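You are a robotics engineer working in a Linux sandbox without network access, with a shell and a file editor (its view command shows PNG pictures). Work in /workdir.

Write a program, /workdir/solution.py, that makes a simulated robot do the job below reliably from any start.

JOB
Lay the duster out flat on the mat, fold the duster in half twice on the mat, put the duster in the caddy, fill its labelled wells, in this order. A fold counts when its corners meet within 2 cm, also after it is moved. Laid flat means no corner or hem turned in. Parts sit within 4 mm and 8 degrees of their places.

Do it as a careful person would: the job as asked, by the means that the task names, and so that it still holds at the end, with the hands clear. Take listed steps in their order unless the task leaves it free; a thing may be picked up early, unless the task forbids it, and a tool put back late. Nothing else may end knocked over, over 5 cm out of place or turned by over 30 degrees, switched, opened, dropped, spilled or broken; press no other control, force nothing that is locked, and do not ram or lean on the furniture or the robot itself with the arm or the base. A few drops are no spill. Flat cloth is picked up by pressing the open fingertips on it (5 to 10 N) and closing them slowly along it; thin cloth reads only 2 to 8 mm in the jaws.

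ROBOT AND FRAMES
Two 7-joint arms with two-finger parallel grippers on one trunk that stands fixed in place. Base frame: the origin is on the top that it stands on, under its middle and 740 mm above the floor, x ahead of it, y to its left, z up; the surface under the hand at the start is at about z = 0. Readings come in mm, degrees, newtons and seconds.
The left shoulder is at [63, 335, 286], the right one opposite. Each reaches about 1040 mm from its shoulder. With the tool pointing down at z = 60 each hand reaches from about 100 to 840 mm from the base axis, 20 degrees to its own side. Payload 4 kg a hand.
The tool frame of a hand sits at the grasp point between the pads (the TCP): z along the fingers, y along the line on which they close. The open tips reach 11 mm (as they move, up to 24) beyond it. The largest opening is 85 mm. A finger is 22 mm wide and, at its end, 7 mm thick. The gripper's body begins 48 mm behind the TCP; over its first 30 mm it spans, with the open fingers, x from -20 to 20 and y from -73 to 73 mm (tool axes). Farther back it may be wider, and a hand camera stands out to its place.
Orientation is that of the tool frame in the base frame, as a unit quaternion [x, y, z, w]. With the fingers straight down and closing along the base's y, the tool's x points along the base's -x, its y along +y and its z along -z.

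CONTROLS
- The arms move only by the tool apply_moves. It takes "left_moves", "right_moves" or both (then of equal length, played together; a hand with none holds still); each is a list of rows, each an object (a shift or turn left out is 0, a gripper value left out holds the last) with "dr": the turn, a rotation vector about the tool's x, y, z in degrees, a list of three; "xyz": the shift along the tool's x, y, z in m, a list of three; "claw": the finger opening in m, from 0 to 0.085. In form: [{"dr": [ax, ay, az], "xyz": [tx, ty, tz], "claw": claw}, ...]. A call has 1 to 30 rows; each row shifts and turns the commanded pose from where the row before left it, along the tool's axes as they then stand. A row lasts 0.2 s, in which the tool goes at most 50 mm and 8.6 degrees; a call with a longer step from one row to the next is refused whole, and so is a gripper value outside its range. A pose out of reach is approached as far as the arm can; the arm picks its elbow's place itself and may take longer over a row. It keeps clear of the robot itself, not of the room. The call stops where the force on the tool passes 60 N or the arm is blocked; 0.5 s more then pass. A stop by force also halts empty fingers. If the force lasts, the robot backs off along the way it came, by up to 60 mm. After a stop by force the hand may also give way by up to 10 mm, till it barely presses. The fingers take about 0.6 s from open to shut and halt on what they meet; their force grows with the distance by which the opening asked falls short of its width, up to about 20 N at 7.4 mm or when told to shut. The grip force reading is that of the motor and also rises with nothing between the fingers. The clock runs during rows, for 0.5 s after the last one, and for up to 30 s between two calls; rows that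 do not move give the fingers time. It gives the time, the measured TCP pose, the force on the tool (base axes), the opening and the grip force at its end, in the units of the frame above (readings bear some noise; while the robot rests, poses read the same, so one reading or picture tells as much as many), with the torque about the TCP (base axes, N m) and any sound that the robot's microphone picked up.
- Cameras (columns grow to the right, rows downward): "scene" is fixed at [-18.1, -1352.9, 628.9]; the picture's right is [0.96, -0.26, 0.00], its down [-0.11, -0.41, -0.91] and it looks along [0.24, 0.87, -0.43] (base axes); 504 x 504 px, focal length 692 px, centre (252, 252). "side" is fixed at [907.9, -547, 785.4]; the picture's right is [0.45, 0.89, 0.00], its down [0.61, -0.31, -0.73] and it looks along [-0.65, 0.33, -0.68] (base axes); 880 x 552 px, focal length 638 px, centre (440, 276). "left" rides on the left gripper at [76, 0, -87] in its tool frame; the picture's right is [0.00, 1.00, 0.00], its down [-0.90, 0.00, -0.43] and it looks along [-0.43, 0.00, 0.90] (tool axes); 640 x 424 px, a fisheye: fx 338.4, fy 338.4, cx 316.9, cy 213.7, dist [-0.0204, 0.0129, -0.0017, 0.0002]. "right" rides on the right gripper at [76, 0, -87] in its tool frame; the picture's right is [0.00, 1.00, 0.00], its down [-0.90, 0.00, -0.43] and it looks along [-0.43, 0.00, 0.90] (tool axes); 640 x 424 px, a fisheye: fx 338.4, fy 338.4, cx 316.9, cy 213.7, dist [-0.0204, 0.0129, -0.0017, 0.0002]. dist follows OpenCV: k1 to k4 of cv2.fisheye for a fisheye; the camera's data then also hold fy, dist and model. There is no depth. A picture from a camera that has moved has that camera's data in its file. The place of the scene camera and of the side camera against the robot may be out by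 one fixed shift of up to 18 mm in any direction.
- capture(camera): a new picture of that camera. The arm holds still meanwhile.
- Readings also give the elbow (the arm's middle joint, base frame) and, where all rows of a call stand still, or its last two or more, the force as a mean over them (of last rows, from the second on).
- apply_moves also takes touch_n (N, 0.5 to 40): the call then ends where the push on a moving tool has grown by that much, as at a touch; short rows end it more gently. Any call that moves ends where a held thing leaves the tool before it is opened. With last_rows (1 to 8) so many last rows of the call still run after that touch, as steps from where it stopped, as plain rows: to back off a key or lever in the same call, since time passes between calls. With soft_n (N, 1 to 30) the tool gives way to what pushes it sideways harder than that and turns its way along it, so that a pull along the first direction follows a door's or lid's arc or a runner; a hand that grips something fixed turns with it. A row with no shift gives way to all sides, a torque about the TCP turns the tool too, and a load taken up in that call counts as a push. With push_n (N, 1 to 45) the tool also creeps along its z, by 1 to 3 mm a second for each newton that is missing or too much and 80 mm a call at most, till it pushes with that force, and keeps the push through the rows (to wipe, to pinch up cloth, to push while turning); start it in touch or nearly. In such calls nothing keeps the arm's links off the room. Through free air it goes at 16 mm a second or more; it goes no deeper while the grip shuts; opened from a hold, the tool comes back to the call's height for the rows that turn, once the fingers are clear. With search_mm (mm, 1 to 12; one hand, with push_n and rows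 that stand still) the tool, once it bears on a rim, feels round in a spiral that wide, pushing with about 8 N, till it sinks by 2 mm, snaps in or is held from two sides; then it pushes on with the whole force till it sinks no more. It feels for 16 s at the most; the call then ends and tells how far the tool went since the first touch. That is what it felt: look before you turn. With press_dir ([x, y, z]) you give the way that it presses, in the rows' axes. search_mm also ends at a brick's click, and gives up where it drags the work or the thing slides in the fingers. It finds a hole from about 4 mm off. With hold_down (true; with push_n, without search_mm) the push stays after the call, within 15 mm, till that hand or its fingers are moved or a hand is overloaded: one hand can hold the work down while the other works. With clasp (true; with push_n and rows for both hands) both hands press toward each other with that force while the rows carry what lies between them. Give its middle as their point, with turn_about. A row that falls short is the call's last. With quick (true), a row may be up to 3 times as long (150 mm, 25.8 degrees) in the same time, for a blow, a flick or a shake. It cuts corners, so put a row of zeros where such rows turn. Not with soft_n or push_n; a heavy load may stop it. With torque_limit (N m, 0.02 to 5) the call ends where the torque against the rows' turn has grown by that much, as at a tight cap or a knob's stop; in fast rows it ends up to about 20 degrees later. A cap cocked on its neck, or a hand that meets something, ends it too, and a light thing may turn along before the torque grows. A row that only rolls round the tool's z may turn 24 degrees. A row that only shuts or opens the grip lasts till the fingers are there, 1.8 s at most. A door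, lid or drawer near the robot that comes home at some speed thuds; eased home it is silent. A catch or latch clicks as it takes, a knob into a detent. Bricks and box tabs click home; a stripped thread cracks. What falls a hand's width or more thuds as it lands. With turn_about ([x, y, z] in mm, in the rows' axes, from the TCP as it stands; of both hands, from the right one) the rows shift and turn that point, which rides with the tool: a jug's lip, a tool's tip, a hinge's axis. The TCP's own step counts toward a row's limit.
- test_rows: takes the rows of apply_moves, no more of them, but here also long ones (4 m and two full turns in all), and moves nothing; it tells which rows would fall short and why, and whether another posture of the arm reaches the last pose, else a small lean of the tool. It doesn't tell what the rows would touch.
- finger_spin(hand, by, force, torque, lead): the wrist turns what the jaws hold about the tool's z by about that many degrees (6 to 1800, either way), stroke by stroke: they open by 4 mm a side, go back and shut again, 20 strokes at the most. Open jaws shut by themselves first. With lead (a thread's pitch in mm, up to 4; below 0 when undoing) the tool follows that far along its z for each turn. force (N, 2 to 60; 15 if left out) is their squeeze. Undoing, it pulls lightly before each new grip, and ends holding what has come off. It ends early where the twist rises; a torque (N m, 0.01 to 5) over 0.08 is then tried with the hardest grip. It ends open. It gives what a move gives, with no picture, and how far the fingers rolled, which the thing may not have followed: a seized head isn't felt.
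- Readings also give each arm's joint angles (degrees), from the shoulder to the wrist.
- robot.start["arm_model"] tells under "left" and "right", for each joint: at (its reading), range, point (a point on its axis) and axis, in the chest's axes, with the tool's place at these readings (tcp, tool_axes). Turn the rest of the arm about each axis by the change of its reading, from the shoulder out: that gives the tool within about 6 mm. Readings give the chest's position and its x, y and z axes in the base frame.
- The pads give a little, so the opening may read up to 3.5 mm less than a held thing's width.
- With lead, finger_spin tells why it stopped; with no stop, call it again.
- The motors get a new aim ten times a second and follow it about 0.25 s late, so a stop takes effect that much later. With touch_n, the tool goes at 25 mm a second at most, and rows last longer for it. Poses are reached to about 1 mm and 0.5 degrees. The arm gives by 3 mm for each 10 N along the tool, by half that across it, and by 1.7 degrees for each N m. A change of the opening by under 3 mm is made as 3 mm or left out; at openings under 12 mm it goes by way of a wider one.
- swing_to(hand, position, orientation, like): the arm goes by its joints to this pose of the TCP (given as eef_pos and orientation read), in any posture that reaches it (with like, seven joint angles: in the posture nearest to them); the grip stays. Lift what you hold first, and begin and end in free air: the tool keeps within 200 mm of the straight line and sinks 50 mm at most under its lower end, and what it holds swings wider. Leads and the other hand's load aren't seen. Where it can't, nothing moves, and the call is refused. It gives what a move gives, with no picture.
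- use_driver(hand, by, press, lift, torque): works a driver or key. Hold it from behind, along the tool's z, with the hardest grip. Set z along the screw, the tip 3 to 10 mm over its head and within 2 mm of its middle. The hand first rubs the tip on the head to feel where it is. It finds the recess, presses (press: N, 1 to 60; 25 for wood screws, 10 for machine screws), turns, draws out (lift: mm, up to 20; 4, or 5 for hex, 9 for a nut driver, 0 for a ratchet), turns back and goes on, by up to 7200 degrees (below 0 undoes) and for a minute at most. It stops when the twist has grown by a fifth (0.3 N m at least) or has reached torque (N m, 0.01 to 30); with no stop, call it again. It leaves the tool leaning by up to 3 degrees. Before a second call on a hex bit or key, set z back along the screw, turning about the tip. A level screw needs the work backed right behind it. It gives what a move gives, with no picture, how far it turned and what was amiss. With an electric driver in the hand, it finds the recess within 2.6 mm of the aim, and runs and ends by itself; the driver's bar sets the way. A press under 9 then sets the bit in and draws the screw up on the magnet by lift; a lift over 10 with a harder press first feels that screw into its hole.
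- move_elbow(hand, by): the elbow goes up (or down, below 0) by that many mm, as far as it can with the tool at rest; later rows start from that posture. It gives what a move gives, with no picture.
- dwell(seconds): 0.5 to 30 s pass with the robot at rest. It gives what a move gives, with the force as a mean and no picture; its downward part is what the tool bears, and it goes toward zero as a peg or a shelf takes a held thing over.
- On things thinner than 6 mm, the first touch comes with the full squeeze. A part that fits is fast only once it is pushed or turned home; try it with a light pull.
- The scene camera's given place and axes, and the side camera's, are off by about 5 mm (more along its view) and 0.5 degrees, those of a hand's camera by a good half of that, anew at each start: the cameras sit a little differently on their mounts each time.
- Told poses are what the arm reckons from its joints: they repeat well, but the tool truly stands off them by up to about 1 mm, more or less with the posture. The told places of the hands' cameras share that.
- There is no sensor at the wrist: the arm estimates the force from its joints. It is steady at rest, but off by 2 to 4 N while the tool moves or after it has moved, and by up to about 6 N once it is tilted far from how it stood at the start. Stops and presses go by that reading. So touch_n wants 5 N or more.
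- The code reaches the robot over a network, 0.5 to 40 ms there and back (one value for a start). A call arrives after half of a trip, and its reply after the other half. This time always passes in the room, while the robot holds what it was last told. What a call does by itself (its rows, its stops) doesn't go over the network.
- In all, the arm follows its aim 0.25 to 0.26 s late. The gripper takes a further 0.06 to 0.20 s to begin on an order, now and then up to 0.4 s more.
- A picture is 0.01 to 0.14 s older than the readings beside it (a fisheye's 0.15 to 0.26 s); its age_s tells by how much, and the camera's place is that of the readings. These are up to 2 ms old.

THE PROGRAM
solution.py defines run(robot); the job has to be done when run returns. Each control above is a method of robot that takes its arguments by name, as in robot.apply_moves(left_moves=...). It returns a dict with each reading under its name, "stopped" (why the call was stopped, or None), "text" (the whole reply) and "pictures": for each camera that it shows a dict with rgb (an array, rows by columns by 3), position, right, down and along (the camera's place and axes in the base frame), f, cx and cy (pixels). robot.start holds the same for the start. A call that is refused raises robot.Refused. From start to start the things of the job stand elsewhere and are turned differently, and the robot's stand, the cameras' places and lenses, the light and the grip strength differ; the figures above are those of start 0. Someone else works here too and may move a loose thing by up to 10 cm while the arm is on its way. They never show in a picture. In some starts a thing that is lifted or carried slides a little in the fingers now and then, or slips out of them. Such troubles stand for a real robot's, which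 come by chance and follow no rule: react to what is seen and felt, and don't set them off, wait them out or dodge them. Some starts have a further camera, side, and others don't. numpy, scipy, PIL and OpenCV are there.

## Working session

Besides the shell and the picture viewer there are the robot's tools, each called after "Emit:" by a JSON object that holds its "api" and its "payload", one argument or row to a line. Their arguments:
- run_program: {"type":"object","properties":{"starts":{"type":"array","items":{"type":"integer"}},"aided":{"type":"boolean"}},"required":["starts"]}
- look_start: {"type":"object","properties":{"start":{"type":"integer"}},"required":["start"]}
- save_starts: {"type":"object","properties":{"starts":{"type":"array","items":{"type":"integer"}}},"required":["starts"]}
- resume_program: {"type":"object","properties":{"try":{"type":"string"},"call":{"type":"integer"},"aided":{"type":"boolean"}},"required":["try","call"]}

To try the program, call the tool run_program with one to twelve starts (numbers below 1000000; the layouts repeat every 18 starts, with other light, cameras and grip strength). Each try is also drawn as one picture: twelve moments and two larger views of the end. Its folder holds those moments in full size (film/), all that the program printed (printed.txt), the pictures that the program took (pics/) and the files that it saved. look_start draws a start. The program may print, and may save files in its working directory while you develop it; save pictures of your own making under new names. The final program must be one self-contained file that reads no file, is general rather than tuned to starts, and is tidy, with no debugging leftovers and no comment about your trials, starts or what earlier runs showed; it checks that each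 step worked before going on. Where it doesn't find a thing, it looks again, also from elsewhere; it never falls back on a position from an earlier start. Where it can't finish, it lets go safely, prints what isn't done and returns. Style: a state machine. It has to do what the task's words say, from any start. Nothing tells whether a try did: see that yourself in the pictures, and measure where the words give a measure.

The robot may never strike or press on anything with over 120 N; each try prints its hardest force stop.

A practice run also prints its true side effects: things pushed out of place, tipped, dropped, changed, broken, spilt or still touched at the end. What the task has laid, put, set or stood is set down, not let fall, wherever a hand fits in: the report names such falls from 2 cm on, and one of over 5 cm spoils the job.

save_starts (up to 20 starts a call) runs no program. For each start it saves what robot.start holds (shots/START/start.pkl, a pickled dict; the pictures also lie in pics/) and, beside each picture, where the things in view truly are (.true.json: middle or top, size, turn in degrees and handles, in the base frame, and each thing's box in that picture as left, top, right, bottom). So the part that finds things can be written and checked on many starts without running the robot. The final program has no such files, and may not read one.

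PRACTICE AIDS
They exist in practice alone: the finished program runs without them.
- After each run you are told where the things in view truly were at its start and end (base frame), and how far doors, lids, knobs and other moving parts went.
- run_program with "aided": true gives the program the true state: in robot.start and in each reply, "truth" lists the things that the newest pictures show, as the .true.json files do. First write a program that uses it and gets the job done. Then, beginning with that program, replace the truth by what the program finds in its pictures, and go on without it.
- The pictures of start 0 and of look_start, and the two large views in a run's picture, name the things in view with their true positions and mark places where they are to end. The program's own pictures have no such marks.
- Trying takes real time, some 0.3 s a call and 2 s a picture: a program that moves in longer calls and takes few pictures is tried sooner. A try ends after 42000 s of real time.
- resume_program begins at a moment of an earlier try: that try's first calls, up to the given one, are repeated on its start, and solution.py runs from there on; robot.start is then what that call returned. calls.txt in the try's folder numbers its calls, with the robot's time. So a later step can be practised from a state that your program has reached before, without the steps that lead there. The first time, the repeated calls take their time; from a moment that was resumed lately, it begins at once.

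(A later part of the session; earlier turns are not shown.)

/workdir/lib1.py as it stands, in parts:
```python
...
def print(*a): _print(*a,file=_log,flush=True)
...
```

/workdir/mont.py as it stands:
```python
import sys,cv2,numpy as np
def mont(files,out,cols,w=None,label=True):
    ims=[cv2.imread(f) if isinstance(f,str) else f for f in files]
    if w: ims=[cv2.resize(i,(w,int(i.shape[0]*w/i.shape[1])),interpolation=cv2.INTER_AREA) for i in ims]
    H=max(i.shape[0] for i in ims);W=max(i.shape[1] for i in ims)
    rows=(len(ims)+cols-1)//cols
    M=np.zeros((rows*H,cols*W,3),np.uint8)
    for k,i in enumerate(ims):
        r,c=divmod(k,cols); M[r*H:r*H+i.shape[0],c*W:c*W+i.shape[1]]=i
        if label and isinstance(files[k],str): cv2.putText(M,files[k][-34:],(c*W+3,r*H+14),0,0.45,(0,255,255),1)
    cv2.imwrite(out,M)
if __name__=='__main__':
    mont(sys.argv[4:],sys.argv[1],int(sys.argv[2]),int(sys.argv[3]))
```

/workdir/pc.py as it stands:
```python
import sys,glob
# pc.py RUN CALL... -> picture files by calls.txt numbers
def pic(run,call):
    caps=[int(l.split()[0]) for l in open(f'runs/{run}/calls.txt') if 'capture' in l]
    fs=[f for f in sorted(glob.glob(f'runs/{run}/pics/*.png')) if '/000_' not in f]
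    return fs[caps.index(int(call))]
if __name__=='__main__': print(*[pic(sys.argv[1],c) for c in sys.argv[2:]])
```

View /workdir/runs/188_start138/film.png

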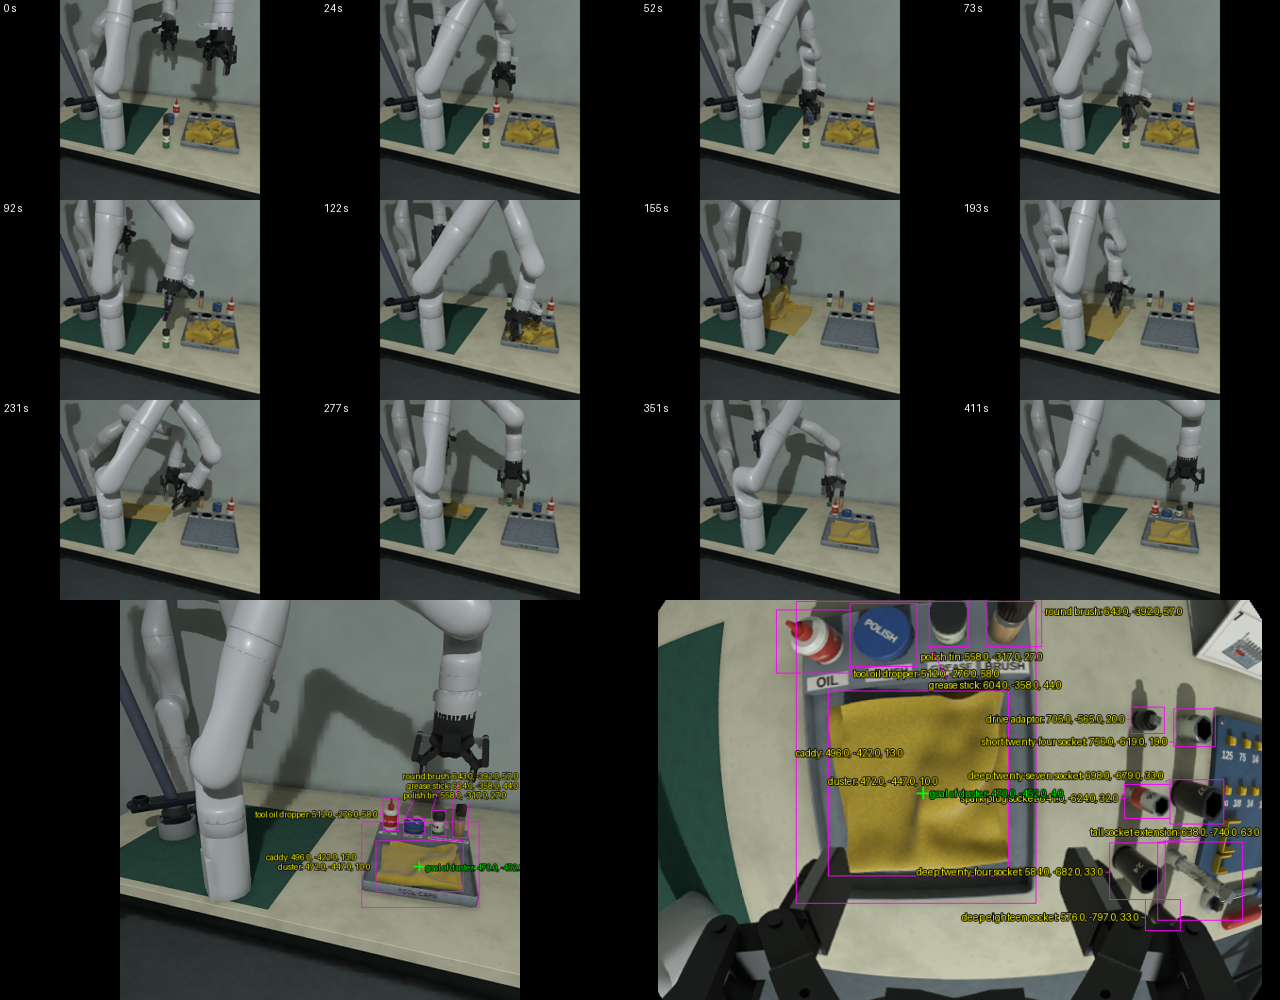

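```bash
cd /workdir && python mont.py a.png 3 620 $(python pc.py 188_start138 107 113 118 120 128 139) && sed -n 108,140p runs/188_start138/calls.txt | cut -c1-120
```

```text
108 226.6 s swing_to
109 231.0 s apply_moves
110 232.8 s apply_moves
111 236.1 s apply_moves
112 238.4 s apply_moves
113 238.4 s capture
114 246.6 s apply_moves
115 252.3 s apply_moves
116 254.4 s apply_moves
117 258.2 s apply_moves
118 258.2 s capture
119 262.3 s apply_moves
120 262.3 s capture
121 263.4 s apply_moves
122 264.7 s apply_moves
123 266.6 s apply_moves
124 267.9 s apply_moves
125 269.5 s apply_moves
126 271.3 s apply_moves
127 274.4 s apply_moves
128 274.4 s capture
129 276.8 s apply_moves
130 276.8 s capture
131 279.4 s apply_moves
132 282.7 s apply_moves
133 285.1 s apply_moves
134 287.8 s apply_moves
135 291.1 s apply_moves
136 292.2 s apply_moves
137 293.1 s apply_moves
138 296.2 s apply_moves
139 296.2 s capture
140 298.1 s swing_to
```

View /workdir/a.png

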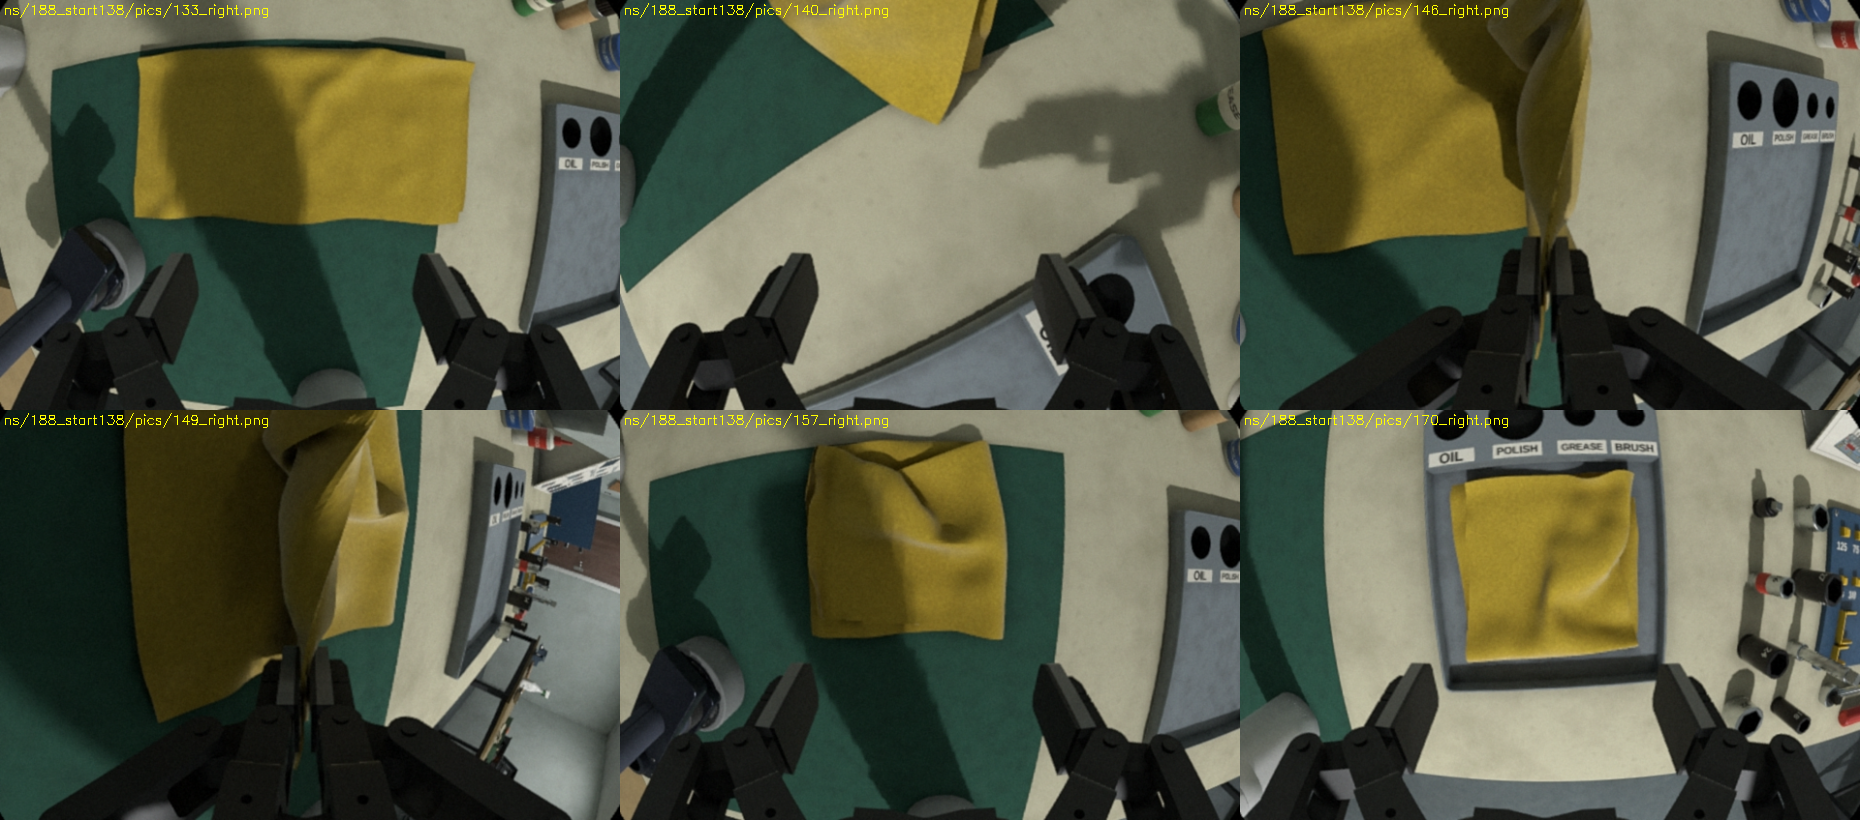

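Emit:
{"api": "run_program", "payload": {
  "starts": [143,144,145,146,147,148,149,150,151,152,153,154]
}}

```text
start 143: the program ran to its end; ended at 378 s after 208 calls; force stops 0; side effects: none; picture: runs/189_start143/film.png
truly, at the start (base frame, mm): duster middle [392.0, -500.0, 17.0], its own corners [[250.0, -464.0, 12.0], [342.0, -644.0, 5.0], [488.0, -575.0, 5.0], [424.0, -357.0, 5.0]], 35% lying open; mat top [110.0, -103.0, 2.0], turned 45.0 degrees; caddy top [391.0, -498.0, 4.0], turned 26.0 degrees; caddy middle [426.0, -481.0, 13.0], turned -64.0 degrees; tool oil dropper middle [174.0, -446.0, 54.0], turned -126.0 degrees; polish tin middle [429.0, -174.0, 23.0], turned 28.0 degrees; grease stick middle [225.0, -372.0, 40.0], turned 145.0 degrees; round brush middle [353.0, -272.0, 53.0], turned -18.0 degrees; spark plug socket middle [641.0, -623.0, 32.0], turned -66.0 degrees; deep twenty-four socket middle [585.0, -682.0, 33.0], turned -57.0 degrees; short thirty-two socket middle [524.0, -744.0, 19.0], turned 151.0 degrees; drive adaptor middle [705.0, -565.0, 20.0], turned -58.0 degrees; tall socket extension middle [639.0, -740.0, 63.0], turned -75.0 degrees; deep twenty-seven socket middle [699.0, -679.0, 33.0], turned -60.0 degrees; deep eighteen socket middle [576.0, -797.0, 33.0], turned 165.0 degrees; short twenty-four socket middle [756.0, -619.0, 19.0], turned 175.0 degrees
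truly, at the end (base frame, mm): duster middle [398.0, -496.0, 9.0], its own corners [[430.0, -378.0, 7.0], [438.0, -375.0, 8.0], [434.0, -382.0, 12.0], [426.0, -384.0, 5.0]], 27% lying open; mat top [110.0, -103.0, 2.0], turned 45.0 degrees; caddy top [390.0, -499.0, 4.0], turned 26.0 degrees; caddy middle [425.0, -482.0, 13.0], turned -64.0 degrees; tool oil dropper middle [496.0, -353.0, 58.0], turned -178.0 degrees; polish tin middle [523.0, -411.0, 27.0], turned 9.0 degrees; grease stick middle [550.0, -465.0, 44.0], turned -112.0 degrees; round brush middle [572.0, -512.0, 57.0], turned -44.0 degrees; deep twenty-four socket middle [585.0, -682.0, 33.0], turned -57.0 degrees; spark plug socket middle [641.0, -623.0, 32.0], turned -66.0 degrees; short thirty-two socket middle [524.0, -744.0, 19.0], turned 151.0 degrees; tall socket extension middle [639.0, -740.0, 63.0], turned -75.0 degrees; drive adaptor middle [705.0, -565.0, 20.0], turned -58.0 degrees; deep eighteen socket middle [576.0, -797.0, 33.0], turned 165.0 degrees; deep twenty-seven socket middle [699.0, -679.0, 33.0], turned -60.0 degrees; short twenty-four socket middle [756.0, -619.0, 19.0], turned 175.0 degrees
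The job is done.

start 144: the program ran to its end; ended at 357 s after 208 calls; force stops 0; side effects: none; picture: runs/189_start144/film.png
truly, at the start (base frame, mm): duster middle [408.0, -481.0, 17.0], its own corners [[262.0, -501.0, 12.0], [414.0, -634.0, 5.0], [525.0, -516.0, 5.0], [384.0, -338.0, 5.0]], 34% lying open; mat top [110.0, -103.0, 2.0], turned 45.0 degrees; caddy top [405.0, -480.0, 4.0], turned 48.0 degrees; caddy middle [432.0, -451.0, 13.0], turned -42.0 degrees; tool oil dropper middle [211.0, -404.0, 54.0], turned 60.0 degrees; polish tin middle [324.0, -250.0, 24.0], turned -98.0 degrees; grease stick middle [433.0, -179.0, 40.0], turned -55.0 degrees; round brush middle [310.0, -349.0, 53.0], turned -49.0 degrees; deep twenty-four socket middle [584.0, -682.0, 33.0], turned -57.0 degrees; spark plug socket middle [641.0, -624.0, 32.0], turned -66.0 degrees; short thirty-two socket middle [524.0, -744.0, 19.0], turned 151.0 degrees; tall socket extension middle [638.0, -740.0, 63.0], turned -75.0 degrees; drive adaptor middle [705.0, -565.0, 20.0], turned -58.0 degrees; deep eighteen socket middle [576.0, -797.0, 33.0], turned 165.0 degrees; deep twenty-seven socket middle [698.0, -679.0, 33.0], turned -60.0 degrees
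truly, at the end (base frame, mm): duster middle [402.0, -473.0, 9.0], its own corners [[392.0, -347.0, 7.0], [394.0, -349.0, 8.0], [388.0, -355.0, 12.0], [394.0, -357.0, 5.0]], 26% lying open; mat top [110.0, -103.0, 2.0], turned 45.0 degrees; caddy top [407.0, -480.0, 4.0], turned 47.0 degrees; caddy middle [433.0, -451.0, 13.0], turned -43.0 degrees; tool oil dropper middle [452.0, -304.0, 58.0], turned 176.0 degrees; polish tin middle [498.0, -347.0, 27.0], turned -90.0 degrees; grease stick middle [542.0, -388.0, 44.0], turned -82.0 degrees; round brush middle [581.0, -424.0, 57.0], turned -77.0 degrees; deep twenty-four socket middle [584.0, -682.0, 33.0], turned -57.0 degrees; spark plug socket middle [641.0, -624.0, 32.0], turned -66.0 degrees; short thirty-two socket middle [524.0, -744.0, 19.0], turned 151.0 degrees; drive adaptor middle [705.0, -565.0, 20.0], turned -58.0 degrees; tall socket extension middle [638.0, -740.0, 63.0], turned -75.0 degrees; deep twenty-seven socket middle [698.0, -679.0, 33.0], turned -60.0 degrees; deep eighteen socket middle [576.0, -797.0, 33.0], turned 165.0 degrees; short twenty-four socket middle [756.0, -619.0, 19.0], turned 175.0 degrees
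The job is done.

start 145: the program ran to its end; ended at 393 s after 223 calls; force stops 0; side effects: none; picture: runs/189_start145/film.png
truly, at the start (base frame, mm): duster middle [382.0, -490.0, 17.0], its own corners [[236.0, -497.0, 12.0], [374.0, -643.0, 5.0], [495.0, -536.0, 5.0], [372.0, -345.0, 5.0]], 35% lying open; mat top [110.0, -103.0, 2.0], turned 45.0 degrees; caddy top [380.0, -489.0, 4.0], turned 42.0 degrees; caddy middle [409.0, -463.0, 13.0], turned -48.0 degrees; tool oil dropper middle [330.0, -268.0, 54.0], turned 175.0 degrees; polish tin middle [479.0, -222.0, 23.0], turned -167.0 degrees; grease stick middle [225.0, -404.0, 40.0], turned 19.0 degrees; round brush middle [272.0, -333.0, 53.0], turned -34.0 degrees; deep twenty-four socket middle [584.0, -682.0, 33.0], turned -57.0 degrees; spark plug socket middle [641.0, -624.0, 32.0], turned -66.0 degrees; short thirty-two socket middle [524.0, -744.0, 19.0], turned 151.0 degrees; tall socket extension middle [638.0, -740.0, 63.0], turned -75.0 degrees; drive adaptor middle [705.0, -565.0, 20.0], turned -58.0 degrees; deep twenty-seven socket middle [698.0, -679.0, 33.0], turned -60.0 degrees; deep eighteen socket middle [576.0, -797.0, 33.0], turned 165.0 degrees; short twenty-four socket middle [756.0, -619.0, 19.0], turned 175.0 degrees
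truly, at the end (base frame, mm): duster middle [388.0, -482.0, 9.0], its own corners [[391.0, -357.0, 7.0], [398.0, -356.0, 6.0], [398.0, -365.0, 10.0], [392.0, -367.0, 5.0]], 27% lying open; mat top [110.0, -103.0, 2.0], turned 45.0 degrees; caddy top [380.0, -489.0, 4.0], turned 42.0 degrees; caddy middle [409.0, -463.0, 13.0], turned -48.0 degrees; tool oil dropper middle [440.0, -317.0, 58.0], turned 151.0 degrees; polish tin middle [484.0, -365.0, 27.0], turned 154.0 degrees; grease stick middle [523.0, -411.0, 44.0], turned 132.0 degrees; round brush middle [559.0, -449.0, 57.0], turned -64.0 degrees; deep twenty-four socket middle [584.0, -682.0, 33.0], turned -57.0 degrees; spark plug socket middle [641.0, -624.0, 32.0], turned -66.0 degrees; short thirty-two socket middle [524.0, -744.0, 19.0], turned 151.0 degrees; tall socket extension middle [638.0, -740.0, 63.0], turned -75.0 degrees; drive adaptor middle [705.0, -565.0, 20.0], turned -58.0 degrees; deep eighteen socket middle [576.0, -797.0, 33.0], turned 165.0 degrees; deep twenty-seven socket middle [698.0, -679.0, 33.0], turned -60.0 degrees; short twenty-four socket middle [756.0, -619.0, 19.0], turned 175.0 degrees
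The job is done.

start 146: the program ran to its end; ended at 369 s after 207 calls; force stops 0; side effects: none; picture: runs/189_start146/film.png
truly, at the start (base frame, mm): duster middle [370.0, -532.0, 17.0], its own corners [[224.0, -544.0, 12.0], [368.0, -685.0, 5.0], [484.0, -574.0, 5.0], [354.0, -388.0, 5.0]], 35% lying open; mat top [110.0, -103.0, 2.0], turned 45.0 degrees; caddy top [368.0, -531.0, 4.0], turned 44.0 degrees; caddy middle [395.0, -504.0, 13.0], turned -46.0 degrees; tool oil dropper middle [241.0, -413.0, 54.0], turned 10.0 degrees; polish tin middle [388.0, -253.0, 23.0], turned 132.0 degrees; grease stick middle [215.0, -357.0, 40.0], turned 127.0 degrees; round brush middle [288.0, -325.0, 53.0], turned -67.0 degrees; short thirty-two socket middle [524.0, -744.0, 19.0], turned 151.0 degrees; deep twenty-four socket middle [584.0, -682.0, 33.0], turned -57.0 degrees; tall socket extension middle [638.0, -740.0, 63.0], turned -75.0 degrees; spark plug socket middle [641.0, -624.0, 32.0], turned -66.0 degrees; deep eighteen socket middle [576.0, -797.0, 33.0], turned 165.0 degrees; deep twenty-seven socket middle [698.0, -679.0, 33.0], turned -60.0 degrees; drive adaptor middle [705.0, -565.0, 20.0], turned -58.0 degrees; short twenty-four socket middle [756.0, -619.0, 19.0], turned 175.0 degrees
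truly, at the end (base frame, mm): duster middle [370.0, -521.0, 9.0], its own corners [[363.0, -399.0, 7.0], [369.0, -390.0, 6.0], [363.0, -399.0, 11.0], [366.0, -411.0, 5.0]], 27% lying open; mat top [110.0, -103.0, 2.0], turned 45.0 degrees; caddy top [368.0, -531.0, 4.0], turned 44.0 degrees; caddy middle [396.0, -504.0, 13.0], turned -46.0 degrees; tool oil dropper middle [422.0, -359.0, 58.0], turned -3.0 degrees; polish tin middle [467.0, -404.0, 27.0], turned 117.0 degrees; grease stick middle [510.0, -448.0, 44.0], turned -133.0 degrees; round brush middle [545.0, -484.0, 57.0], turned -105.0 degrees; deep twenty-four socket middle [584.0, -682.0, 33.0], turned -57.0 degrees; short thirty-two socket middle [524.0, -744.0, 19.0], turned 151.0 degrees; spark plug socket middle [641.0, -624.0, 32.0], turned -66.0 degrees; tall socket extension middle [638.0, -740.0, 63.0], turned -75.0 degrees; deep eighteen socket middle [576.0, -797.0, 33.0], turned 165.0 degrees; drive adaptor middle [705.0, -565.0, 20.0], turned -58.0 degrees; deep twenty-seven socket middle [698.0, -679.0, 33.0], turned -60.0 degrees; short twenty-four socket middle [756.0, -619.0, 19.0], turned 175.0 degrees
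The job is done.

start 147: the program ran to its end; ended at 658 s after 359 calls; force stops 0; side effects: none; picture: runs/189_start147/film.png
truly, at the start (base frame, mm): duster middle [456.0, -515.0, 17.0], its own corners [[326.0, -582.0, 12.0], [513.0, -657.0, 5.0], [578.0, -510.0, 5.0], [387.0, -388.0, 5.0]], 35% lying open; mat top [110.0, -103.0, 2.0], turned 45.0 degrees; caddy top [454.0, -515.0, 4.0], turned 67.0 degrees; caddy middle [469.0, -479.0, 13.0], turned -23.0 degrees; tool oil dropper middle [194.0, -448.0, 54.0], turned -1.0 degrees; polish tin middle [360.0, -206.0, 24.0], turned 28.0 degrees; grease stick middle [229.0, -393.0, 40.0], turned -55.0 degrees; round brush middle [353.0, -293.0, 53.0], turned -21.0 degrees; deep twenty-four socket middle [584.0, -682.0, 33.0], turned -57.0 degrees; short thirty-two socket middle [524.0, -744.0, 19.0], turned 151.0 degrees; spark plug socket middle [641.0, -624.0, 32.0], turned -66.0 degrees; tall socket extension middle [638.0, -740.0, 63.0], turned -75.0 degrees; deep eighteen socket middle [576.0, -797.0, 33.0], turned 165.0 degrees; deep twenty-seven socket middle [698.0, -679.0, 33.0], turned -60.0 degrees; drive adaptor middle [705.0, -565.0, 20.0], turned -58.0 degrees; short twenty-four socket middle [756.0, -619.0, 19.0], turned 175.0 degrees
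truly, at the end (base frame, mm): duster middle [463.0, -500.0, 9.0], its own corners [[427.0, -380.0, 6.0], [426.0, -378.0, 8.0], [424.0, -387.0, 11.0], [431.0, -391.0, 5.0]], 27% lying open; mat top [110.0, -103.0, 2.0], turned 45.0 degrees; caddy top [455.0, -511.0, 4.0], turned 66.0 degrees; caddy middle [471.0, -475.0, 13.0], turned -24.0 degrees; tool oil dropper middle [440.0, -331.0, 58.0], turned -40.0 degrees; polish tin middle [497.0, -356.0, 27.0], turned 34.0 degrees; grease stick middle [553.0, -380.0, 44.0], turned 12.0 degrees; round brush middle [600.0, -402.0, 57.0], turned -65.0 degrees; spark plug socket middle [641.0, -624.0, 32.0], turned -66.0 degrees; deep twenty-four socket middle [584.0, -682.0, 33.0], turned -57.0 degrees; drive adaptor middle [705.0, -565.0, 20.0], turned -58.0 degrees; short thirty-two socket middle [524.0, -744.0, 19.0], turned 151.0 degrees; tall socket extension middle [638.0, -740.0, 63.0], turned -75.0 degrees; deep twenty-seven socket middle [698.0, -679.0, 33.0], turned -60.0 degrees; deep eighteen socket middle [576.0, -797.0, 33.0], turned 165.0 degrees; short twenty-four socket middle [756.0, -619.0, 19.0], turned 175.0 degrees
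fold_once: the duster does not rise evenly
fold_once: the duster does not rise evenly
fold_once: the duster does not rise evenly
fold_once: the duster does not rise evenly
The job is done.

start 148: the program ran to its end; ended at 443 s after 236 calls; force stops 0; side effects: none; picture: runs/189_start148/film.png
truly, at the start (base frame, mm): duster middle [392.0, -526.0, 17.0], its own corners [[246.0, -512.0, 12.0], [364.0, -676.0, 5.0], [498.0, -587.0, 5.0], [402.0, -381.0, 5.0]], 34% lying open; mat top [110.0, -103.0, 2.0], turned 45.0 degrees; caddy top [390.0, -525.0, 4.0], turned 34.0 degrees; caddy middle [423.0, -503.0, 13.0], turned -56.0 degrees; tool oil dropper middle [174.0, -436.0, 54.0], turned -32.0 degrees; polish tin middle [396.0, -255.0, 23.0], turned 71.0 degrees; grease stick middle [266.0, -404.0, 40.0], turned 110.0 degrees; round brush middle [287.0, -322.0, 53.0], turned -50.0 degrees; deep twenty-four socket middle [584.0, -682.0, 33.0], turned -57.0 degrees; spark plug socket middle [641.0, -624.0, 32.0], turned -66.0 degrees; short thirty-two socket middle [524.0, -744.0, 19.0], turned 151.0 degrees; tall socket extension middle [638.0, -740.0, 63.0], turned -75.0 degrees; drive adaptor middle [705.0, -565.0, 20.0], turned -58.0 degrees; deep eighteen socket middle [576.0, -797.0, 33.0], turned 165.0 degrees; deep twenty-seven socket middle [698.0, -679.0, 33.0], turned -60.0 degrees; short twenty-four socket middle [756.0, -619.0, 19.0], turned 175.0 degrees
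truly, at the end (base frame, mm): duster middle [394.0, -527.0, 9.0], its own corners [[422.0, -407.0, 6.0], [423.0, -404.0, 8.0], [418.0, -409.0, 10.0], [423.0, -419.0, 5.0]], 27% lying open; mat top [110.0, -103.0, 2.0], turned 45.0 degrees; caddy top [391.0, -525.0, 4.0], turned 34.0 degrees; caddy middle [423.0, -503.0, 13.0], turned -56.0 degrees; tool oil dropper middle [473.0, -364.0, 58.0], turned -80.0 degrees; polish tin middle [510.0, -416.0, 27.0], turned 34.0 degrees; grease stick middle [542.0, -467.0, 44.0], turned 102.0 degrees; round brush middle [573.0, -508.0, 57.0], turned -83.0 degrees; deep twenty-four socket middle [584.0, -682.0, 33.0], turned -57.0 degrees; short thirty-two socket middle [524.0, -744.0, 19.0], turned 151.0 degrees; spark plug socket middle [641.0, -624.0, 32.0], turned -66.0 degrees; tall socket extension middle [638.0, -740.0, 63.0], turned -75.0 degrees; deep eighteen socket middle [576.0, -797.0, 33.0], turned 165.0 degrees; drive adaptor middle [705.0, -565.0, 20.0], turned -58.0 degrees; deep twenty-seven socket middle [698.0, -679.0, 33.0], turned -60.0 degrees; short twenty-four socket middle [756.0, -619.0, 19.0], turned 175.0 degrees
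park: the polish is not in the hand
The job is done.

start 149: the program ran to its end; ended at 361 s after 207 calls; force stops 0; side effects: none; picture: runs/189_start149/film.png
truly, at the start (base frame, mm): duster middle [466.0, -448.0, 17.0], its own corners [[320.0, -467.0, 12.0], [471.0, -601.0, 5.0], [582.0, -484.0, 5.0], [443.0, -305.0, 5.0]], 35% lying open; mat top [110.0, -103.0, 2.0], turned 45.0 degrees; caddy top [464.0, -447.0, 4.0], turned 47.0 degrees; caddy middle [490.0, -419.0, 13.0], turned -43.0 degrees; tool oil dropper middle [228.0, -455.0, 54.0], turned -172.0 degrees; polish tin middle [323.0, -252.0, 24.0], turned -44.0 degrees; grease stick middle [263.0, -380.0, 40.0], turned 171.0 degrees; round brush middle [295.0, -304.0, 53.0], turned -50.0 degrees; spark plug socket middle [641.0, -623.0, 32.0], turned -66.0 degrees; deep twenty-four socket middle [585.0, -682.0, 33.0], turned -57.0 degrees; drive adaptor middle [705.0, -565.0, 20.0], turned -58.0 degrees; short thirty-two socket middle [524.0, -744.0, 19.0], turned 151.0 degrees; tall socket extension middle [639.0, -740.0, 63.0], turned -75.0 degrees; deep twenty-seven socket middle [699.0, -679.0, 33.0], turned -60.0 degrees
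truly, at the end (base frame, mm): duster middle [468.0, -441.0, 9.0], its own corners [[464.0, -317.0, 7.0], [462.0, -315.0, 9.0], [456.0, -320.0, 11.0], [466.0, -327.0, 5.0]], 27% lying open; mat top [110.0, -103.0, 2.0], turned 45.0 degrees; caddy top [463.0, -447.0, 4.0], turned 47.0 degrees; caddy middle [489.0, -419.0, 13.0], turned -43.0 degrees; tool oil dropper middle [507.0, -272.0, 58.0], turned 168.0 degrees; polish tin middle [555.0, -315.0, 27.0], turned -58.0 degrees; grease stick middle [599.0, -357.0, 44.0], turned 129.0 degrees; round brush middle [636.0, -393.0, 57.0], turned -87.0 degrees; spark plug socket middle [641.0, -623.0, 32.0], turned -66.0 degrees; deep twenty-four socket middle [585.0, -682.0, 33.0], turned -57.0 degrees; drive adaptor middle [705.0, -565.0, 20.0], turned -58.0 degrees; short thirty-two socket middle [524.0, -744.0, 19.0], turned 151.0 degrees; tall socket extension middle [639.0, -740.0, 63.0], turned -75.0 degrees; deep twenty-seven socket middle [699.0, -679.0, 33.0], turned -60.0 degrees; short twenty-four socket middle [756.0, -619.0, 19.0], turned 175.0 degrees; deep eighteen socket middle [576.0, -797.0, 33.0], turned 165.0 degrees
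The job is done.

start 150: the program ran to its end; ended at 379 s after 213 calls; force stops 0; side effects: none; picture: runs/189_start150/film.png
truly, at the start (base frame, mm): duster middle [397.0, -514.0, 17.0], its own corners [[255.0, -551.0, 12.0], [421.0, -664.0, 5.0], [517.0, -535.0, 5.0], [356.0, -374.0, 5.0]], 35% lying open; mat top [110.0, -103.0, 2.0], turned 45.0 degrees; caddy top [394.0, -513.0, 4.0], turned 54.0 degrees; caddy middle [417.0, -481.0, 13.0], turned -36.0 degrees; tool oil dropper middle [256.0, -383.0, 54.0], turned 10.0 degrees; polish tin middle [415.0, -163.0, 24.0], turned 163.0 degrees; grease stick middle [164.0, -302.0, 42.0], turned 2.0 degrees; round brush middle [323.0, -303.0, 53.0], turned -28.0 degrees; deep twenty-four socket middle [584.0, -682.0, 33.0], turned -57.0 degrees; spark plug socket middle [641.0, -624.0, 32.0], turned -66.0 degrees; short thirty-two socket middle [524.0, -744.0, 19.0], turned 151.0 degrees; drive adaptor middle [705.0, -565.0, 20.0], turned -58.0 degrees; tall socket extension middle [638.0, -740.0, 63.0], turned -75.0 degrees
truly, at the end (base frame, mm): duster middle [403.0, -506.0, 9.0], its own corners [[387.0, -382.0, 7.0], [387.0, -380.0, 8.0], [384.0, -387.0, 10.0], [388.0, -393.0, 5.0]], 27% lying open; mat top [110.0, -103.0, 2.0], turned 45.0 degrees; caddy top [396.0, -515.0, 4.0], turned 54.0 degrees; caddy middle [419.0, -483.0, 13.0], turned -36.0 degrees; tool oil dropper middle [420.0, -336.0, 58.0], turned -10.0 degrees; polish tin middle [471.0, -373.0, 27.0], turned 156.0 degrees; grease stick middle [521.0, -409.0, 44.0], turned 82.0 degrees; round brush middle [562.0, -439.0, 57.0], turned -41.0 degrees; deep twenty-four socket middle [584.0, -682.0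, 33.0], turned -57.0 degrees; spark plug socket middle [641.0, -624.0, 32.0], turned -66.0 degrees; short thirty-two socket middle [524.0, -744.0, 19.0], turned 151.0 degrees; tall socket extension middle [638.0, -740.0, 63.0], turned -75.0 degrees; drive adaptor middle [705.0, -565.0, 20.0], turned -58.0 degrees; deep eighteen socket middle [576.0, -797.0, 33.0], turned 165.0 degrees; deep twenty-seven socket middle [698.0, -679.0, 33.0], turned -60.0 degrees; short twenty-four socket middle [756.0, -619.0, 19.0], turned 175.0 degrees
The job is done.

start 151: the program ran to its end; ended at 415 s after 235 calls; force stops 0; side effects: none; picture: runs/189_start151/film.png
truly, at the start (base frame, mm): duster middle [437.0, -494.0, 17.0], its own corners [[291.0, -505.0, 12.0], [434.0, -647.0, 5.0], [551.0, -537.0, 5.0], [423.0, -349.0, 5.0]], 35% lying open; mat top [110.0, -103.0, 2.0], turned 45.0 degrees; caddy top [435.0, -493.0, 4.0], turned 44.0 degrees; caddy middle [463.0, -466.0, 13.0], turned -46.0 degrees; tool oil dropper middle [218.0, -432.0, 54.0], turned 139.0 degrees; polish tin middle [372.0, -196.0, 24.0], turned -146.0 degrees; grease stick middle [393.0, -261.0, 40.0], turned 37.0 degrees; round brush middle [272.0, -324.0, 53.0], turned -59.0 degrees; deep twenty-four socket middle [585.0, -682.0, 33.0], turned -57.0 degrees; spark plug socket middle [641.0, -623.0, 32.0], turned -66.0 degrees; short thirty-two socket middle [524.0, -744.0, 19.0], turned 151.0 degrees
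truly, at the end (base frame, mm): duster middle [441.0, -484.0, 10.0], its own corners [[443.0, -358.0, 6.0], [445.0, -359.0, 8.0], [441.0, -365.0, 11.0], [445.0, -369.0, 5.0]], 26% lying open; mat top [110.0, -103.0, 2.0], turned 45.0 degrees; caddy top [438.0, -490.0, 4.0], turned 43.0 degrees; caddy middle [466.0, -463.0, 13.0], turned -47.0 degrees; tool oil dropper middle [494.0, -319.0, 58.0], turned -91.0 degrees; polish tin middle [537.0, -363.0, 27.0], turned -160.0 degrees; grease stick middle [580.0, -408.0, 44.0], turned 12.0 degrees; round brush middle [615.0, -446.0, 57.0], turned -88.0 degrees; spark plug socket middle [641.0, -623.0, 32.0], turned -66.0 degrees; deep twenty-four socket middle [585.0, -682.0, 33.0], turned -57.0 degrees; short thirty-two socket middle [524.0, -744.0, 19.0], turned 151.0 degrees; drive adaptor middle [705.0, -565.0, 20.0], turned -58.0 degrees; tall socket extension middle [639.0, -740.0, 63.0], turned -75.0 degrees; deep twenty-seven socket middle [699.0, -679.0, 33.0], turned -60.0 degrees; deep eighteen socket middle [576.0, -797.0, 33.0], turned 165.0 degrees; short twenty-four socket middle [756.0, -619.0, 19.0], turned 175.0 degrees
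fold_once: the duster does not rise evenly
The job is done.

start 152: the program ran to its end; ended at 576 s after 308 calls; force stops 0; side effects: none; picture: runs/189_start152/film.png
truly, at the start (base frame, mm): duster middle [383.0, -504.0, 17.0], its own corners [[239.0, -529.0, 12.0], [396.0, -656.0, 5.0], [501.0, -534.0, 5.0], [354.0, -361.0, 5.0]], 35% lying open; mat top [110.0, -103.0, 2.0], turned 45.0 degrees; caddy top [381.0, -503.0, 4.0], turned 50.0 degrees; caddy middle [406.0, -473.0, 13.0], turned -40.0 degrees; tool oil dropper middle [200.0, -438.0, 54.0], turned -49.0 degrees; polish tin middle [222.0, -360.0, 23.0], turned 78.0 degrees; grease stick middle [164.0, -401.0, 40.0], turned -56.0 degrees; round brush middle [326.0, -264.0, 53.0], turned -43.0 degrees; deep twenty-four socket middle [585.0, -682.0, 33.0], turned -57.0 degrees; short thirty-two socket middle [524.0, -744.0, 19.0], turned 151.0 degrees; spark plug socket middle [641.0, -623.0, 32.0], turned -66.0 degrees; tall socket extension middle [639.0, -740.0, 63.0], turned -75.0 degrees; deep eighteen socket middle [576.0, -797.0, 33.0], turned 165.0 degrees; deep twenty-seven socket middle [699.0, -679.0, 33.0], turned -60.0 degrees; drive adaptor middle [705.0, -565.0, 20.0], turned -58.0 degrees; short twenty-four socket middle [756.0, -619.0, 19.0], turned 175.0 degrees
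truly, at the end (base frame, mm): duster middle [390.0, -489.0, 10.0], its own corners [[380.0, -363.0, 7.0], [398.0, -367.0, 11.0], [389.0, -371.0, 10.0], [379.0, -375.0, 5.0]], 27% lying open; mat top [110.0, -103.0, 2.0], turned 45.0 degrees; caddy top [378.0, -498.0, 4.0], turned 49.0 degrees; caddy middle [404.0, -469.0, 13.0], turned -41.0 degrees; tool oil dropper middle [417.0, -322.0, 58.0], turned -80.0 degrees; polish tin middle [465.0, -363.0, 27.0], turned 138.0 degrees; grease stick middle [512.0, -403.0, 44.0], turned 137.0 degrees; round brush middle [549.0, -436.0, 57.0], turned -67.0 degrees; deep twenty-four socket middle [585.0, -682.0, 33.0], turned -57.0 degrees; spark plug socket middle [641.0, -623.0, 32.0], turned -66.0 degrees; short thirty-two socket middle [524.0, -744.0, 19.0], turned 151.0 degrees; tall socket extension middle [639.0, -740.0, 63.0], turned -75.0 degrees; drive adaptor middle [705.0, -565.0, 20.0], turned -58.0 degrees; deep eighteen socket middle [576.0, -797.0, 33.0], turned 165.0 degrees; deep twenty-seven socket middle [699.0, -679.0, 33.0], turned -60.0 degrees; short twenty-four socket middle [756.0, -619.0, 19.0], turned 175.0 degrees
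fold_once: the duster does not rise evenly
fold_once: the duster does not rise evenly
The job is done.

start 153: the program ran to its end; ended at 406 s after 224 calls; force stops 0; side effects: none; picture: runs/189_start153/film.png
truly, at the start (base frame, mm): duster middle [409.0, -511.0, 17.0], its own corners [[263.0, -524.0, 12.0], [407.0, -664.0, 5.0], [523.0, -552.0, 5.0], [393.0, -367.0, 5.0]], 35% lying open; mat top [110.0, -103.0, 2.0], turned 45.0 degrees; caddy top [407.0, -510.0, 4.0], turned 45.0 degrees; caddy middle [434.0, -483.0, 13.0], turned -45.0 degrees; tool oil dropper middle [206.0, -420.0, 54.0], turned -105.0 degrees; polish tin middle [362.0, -257.0, 23.0], turned 96.0 degrees; grease stick middle [258.0, -356.0, 40.0], turned -135.0 degrees; round brush middle [316.0, -374.0, 53.0], turned -57.0 degrees; deep twenty-four socket middle [584.0, -682.0, 33.0], turned -57.0 degrees; spark plug socket middle [641.0, -624.0, 32.0], turned -66.0 degrees; short thirty-two socket middle [524.0, -744.0, 19.0], turned 151.0 degrees
truly, at the end (base frame, mm): duster middle [414.0, -511.0, 9.0], its own corners [[423.0, -387.0, 7.0], [423.0, -386.0, 8.0], [419.0, -392.0, 11.0], [422.0, -398.0, 5.0]], 26% lying open; mat top [110.0, -103.0, 2.0], turned 45.0 degrees; caddy top [407.0, -511.0, 4.0], turned 44.0 degrees; caddy middle [435.0, -484.0, 13.0], turned -46.0 degrees; tool oil dropper middle [460.0, -339.0, 58.0], turned -110.0 degrees; polish tin middle [505.0, -384.0, 27.0], turned 82.0 degrees; grease stick middle [548.0, -428.0, 44.0], turned -164.0 degrees; round brush middle [583.0, -465.0, 57.0], turned -79.0 degrees; deep twenty-four socket middle [584.0, -682.0, 33.0], turned -57.0 degrees; spark plug socket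 middle [641.0, -624.0, 32.0], turned -66.0 degrees; short thirty-two socket middle [524.0, -744.0, 19.0], turned 151.0 degrees; tall socket extension middle [638.0, -740.0, 63.0], turned -75.0 degrees; drive adaptor middle [705.0, -565.0, 20.0], turned -58.0 degrees; deep eighteen socket middle [576.0, -797.0, 33.0], turned 165.0 degrees; deep twenty-seven socket middle [698.0, -679.0, 33.0], turned -60.0 degrees; short twenty-four socket middle [756.0, -619.0, 19.0], turned 175.0 degrees
park: the polish is not in the hand
The job is done.

start 154: the program ran to its end; ended at 448 s after 260 calls; force stops 0; side effects: none; picture: runs/189_start154/film.png
truly, at the start (base frame, mm): duster middle [475.0, -422.0, 17.0], its own corners [[329.0, -411.0, 12.0], [450.0, -572.0, 5.0], [582.0, -480.0, 5.0], [482.0, -276.0, 5.0]], 34% lying open; mat top [110.0, -103.0, 2.0], turned 45.0 degrees; caddy top [473.0, -420.0, 4.0], turned 36.0 degrees; caddy middle [505.0, -398.0, 13.0], turned -54.0 degrees; tool oil dropper middle [239.0, -440.0, 54.0], turned -92.0 degrees; polish tin middle [356.0, -237.0, 23.0], turned -18.0 degrees; grease stick middle [458.0, -188.0, 40.0], turned -69.0 degrees; round brush middle [283.0, -365.0, 53.0], turned -75.0 degrees; short thirty-two socket middle [524.0, -744.0, 19.0], turned 151.0 degrees; deep twenty-four socket middle [584.0, -682.0, 33.0], turned -57.0 degrees; tall socket extension middle [638.0, -740.0, 63.0], turned -75.0 degrees; deep eighteen socket middle [576.0, -797.0, 33.0], turned 165.0 degrees; spark plug socket middle [641.0, -624.0, 32.0], turned -66.0 degrees; deep twenty-seven socket middle [698.0, -679.0, 33.0], turned -60.0 degrees; drive adaptor middle [705.0, -565.0, 20.0],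 turned -58.0 degrees; short twenty-four socket middle [756.0, -619.0, 19.0], turned 175.0 degrees
truly, at the end (base frame, mm): duster middle [476.0, -411.0, 9.0], its own corners [[490.0, -289.0, 7.0], [497.0, -285.0, 7.0], [492.0, -291.0, 12.0], [490.0, -298.0, 5.0]], 27% lying open; mat top [110.0, -103.0, 2.0], turned 45.0 degrees; caddy top [471.0, -420.0, 4.0], turned 36.0 degrees; caddy middle [503.0, -397.0, 13.0], turned -54.0 degrees; tool oil dropper middle [550.0, -257.0, 58.0], turned -111.0 degrees; polish tin middle [587.0, -308.0, 27.0], turned -51.0 degrees; grease stick middle [622.0, -358.0, 44.0], turned -93.0 degrees; round brush middle [652.0, -400.0, 57.0], turned -116.0 degrees; spark plug socket middle [641.0, -624.0, 32.0], turned -66.0 degrees; drive adaptor middle [705.0, -565.0, 20.0], turned -58.0 degrees; deep twenty-four socket middle [584.0, -682.0, 33.0], turned -57.0 degrees; deep twenty-seven socket middle [698.0, -679.0, 33.0], turned -60.0 degrees; tall socket extension middle [638.0, -740.0, 63.0], turned -75.0 degrees; short twenty-four socket middle [756.0, -619.0, 19.0], turned 175.0 degrees; deep eighteen socket middle [576.0, -797.0, 33.0], turned 165.0 degrees
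park: a move was stopped: stopped in row 6 (right hand): the held thing left the tool; the commanded pose is now the measured one
The job is done.
```

```bash
cd /workdir && cat > c189.py <<'E'
import numpy as np,itertools
C={131:([[461,-321,8],[465,-320,8],[461,-329,11],[461,-327,5]],47),132:([[394,-379,7],[390,-378,8],[386,-387,10],[395,-390,5]],54),133:([[459,-373,7],[462,-371,8],[456,-377,13],[460,-384,5]],44),134:([[383,-369,6],[379,-367,7],[374,-374,10],[383,-380,5]],50),135:([[428,-378,7],[432,-376,8],[425,-383,14],[424,-387,5]],44),136:([[501,-294,7],[504,-299,9],[498,-304,11],[498,-303,5]],35),137:([[462,-320,7],[455,-322,7],[450,-330,11],[461,-331,5]],52),138:([[465,-327,6],[466,-317,5],[477,-330,20],[461,-338,5]],48),139:([[455,-347,7],[458,-342,8],[454,-349,10],[456,-355,5]],42),140:([[438,-385,7],[435,-386,7],[429,-394,10],[436,-392,5]],49),141:([[416,-394,7],[414,-391,8],[405,-399,12],[416,-404,5]],41),142:([[452,-316,7],[458,-311,6],[450,-319,11],[454,-326,5]],52),
143:([[430,-378,7],[438,-375,8],[434,-382,12],[426,-384,5]],26),144:([[392,-347,7],[394,-349,8],[388,-355,12],[394,-357,5]],47),145:([[391,-357,7],[398,-356,6],[398,-365,10],[392,-367,5]],42),146:([[363,-399,7],[369,-390,6],[363,-399,11],[366,-411,5]],44),147:([[427,-380,6],[426,-378,8],[424,-387,11],[431,-391,5]],66),148:([[422,-407,6],[423,-404,8],[418,-409,10],[423,-419,5]],34),149:([[464,-317,7],[462,-315,9],[456,-320,11],[466,-327,5]],47),150:([[387,-382,7],[387,-380,8],[384,-387,10],[388,-393,5]],54),151:([[443,-358,6],[445,-359,8],[441,-365,11],[445,-369,5]],43),152:([[380,-363,7],[398,-367,11],[389,-371,10],[379,-375,5]],49),153:([[423,-387,7],[423,-386,8],[419,-392,11],[422,-398,5]],44),154:([[490,-289,7],[497,-285,7],[492,-291,12],[490,-298,5]],36)}
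R=[]
for k,(c,h) in C.items():
    c=np.array(c,float); a=np.radians(h-180); M=np.array([[np.cos(a),np.sin(a)],[-np.sin(a),np.cos(a)]])
    r=(c[:3,:2]-c[3,:2])@M.T; R.append(r)
    print(k,' '.join(f"{'ABCD'[i]}{'ABCD'[j]} {np.linalg.norm(c[i]-c[j]):4.1f}" for i,j in itertools.combinations(range(4),2)),np.round(r).astype(int).tolist())
print(np.mean(R,0).round(1).tolist(),np.std(R,0).round(1).tolist())
E
python c189.py
```

```text
131 AB  4.1 AC  8.5 AD  6.7 BC 10.3 BD  8.6 CD  6.3 [[-4, -4], [-8, -2], [1, 1]]
132 AB  4.2 AC 11.7 AD 11.2 BC 10.0 BD 13.3 CD 10.7 [[-8, -7], [-7, -11], [3, -9]]
133 AB  3.7 AC  7.8 AD 11.2 BC  9.8 BD 13.5 CD 11.4 [[-7, -9], [-10, -8], [-2, -8]]
134 AB  4.6 AC 11.0 AD 11.0 BC  9.1 BD 13.7 CD 11.9 [[-8, -7], [-7, -11], [1, -11]]
135 AB  4.6 AC  9.1 AD 10.0 BC 11.6 BD 13.9 CD  9.9 [[-9, -4], [-13, -2], [-3, -2]]
136 AB  6.2 AC 11.2 AD  9.7 BC  8.1 BD  8.2 CD  6.1 [[-8, -6], [-7, 0], [1, 1]]
137 AB  7.3 AC 16.1 AD 11.2 BC 10.2 BD 11.0 CD 12.6 [[-9, -6], [-3, -10], [6, -9]]
138 AB 10.1 AC 18.7 AD 11.7 BC 22.7 BD 21.6 CD 23.3 [[-11, -4], [-19, -10], [-17, 7]]
139 AB  5.9 AC  3.7 AD  8.3 BC  8.3 BD 13.5 CD  8.1 [[-5, -7], [-10, -8], [-3, -6]]
140 AB  3.2 AC 13.1 AD  7.5 BC 10.4 BD  6.4 CD  8.8 [[-7, -3], [-4, -5], [6, -4]]
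141 AB  3.7 AC 13.1 AD 10.2 BC 12.7 BD 13.5 CD 14.0 [[-7, -8], [-7, -11], [5, -11]]
142 AB  7.9 AC  5.4 AD 10.4 BC 12.4 BD 15.6 CD 10.0 [[-7, -8], [-14, -6], [-3, -7]]
143 AB  8.6 AC  7.5 AD  7.5 BC  9.0 BD 15.3 CD 10.8 [[-6, -4], [-15, -3], [-8, 2]]
144 AB  3.0 AC 10.2 AD 10.4 BC  9.4 BD  8.5 CD  9.4 [[-6, -8], [-6, -5], [3, -6]]
145 AB  7.1 AC 11.0 AD 10.2 BC  9.8 BD 12.6 CD  8.1 [[-6, -8], [-12, -4], [-6, 3]]
146 AB 10.9 AC  4.0 AD 12.5 BC 11.9 BD 21.2 CD 13.7 [[-6, -11], [-17, -13], [-6, -11]]
147 AB  3.0 AC  9.1 AD 11.7 BC  9.7 BD 14.2 CD 10.0 [[-8, -8], [-10, -10], [-1, -8]]
148 AB  3.7 AC  6.0 AD 12.1 BC  7.3 BD 15.3 CD 12.2 [[-6, -11], [-8, -12], [-1, -11]]
149 AB  3.5 AC  9.4 AD 10.4 BC  8.1 BD 13.3 CD 13.6 [[-6, -8], [-6, -11], [2, -12]]
150 AB  2.2 AC  6.6 AD 11.2 BC  7.9 BD 13.4 CD  8.8 [[-8, -7], [-10, -8], [-3, -7]]
151 AB  3.0 AC  8.8 AD 11.2 BC  7.8 BD 10.4 CD  8.2 [[-6, -9], [-7, -7], [0, -6]]
152 AB 18.9 AC 12.4 AD 12.2 BC  9.9 BD 21.5 CD 11.9 [[-10, -7], [-19, 9], [-10, 5]]
153 AB  1.4 AC  7.5 AD 11.2 BC  7.8 BD 12.4 CD  9.0 [[-8, -7], [-9, -8], [-2, -6]]
154 AB  8.1 AC  5.7 AD  9.2 BC  9.3 BD 14.9 CD 10.1 [[-5, -7], [-13, -6], [-6, -4]]
[[-7.2, -7.0], [-10.1, -6.9], [-1.8, -5.0]] [[1.6, 2.0], [4.2, 4.8], [5.1, 5.3]]
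```

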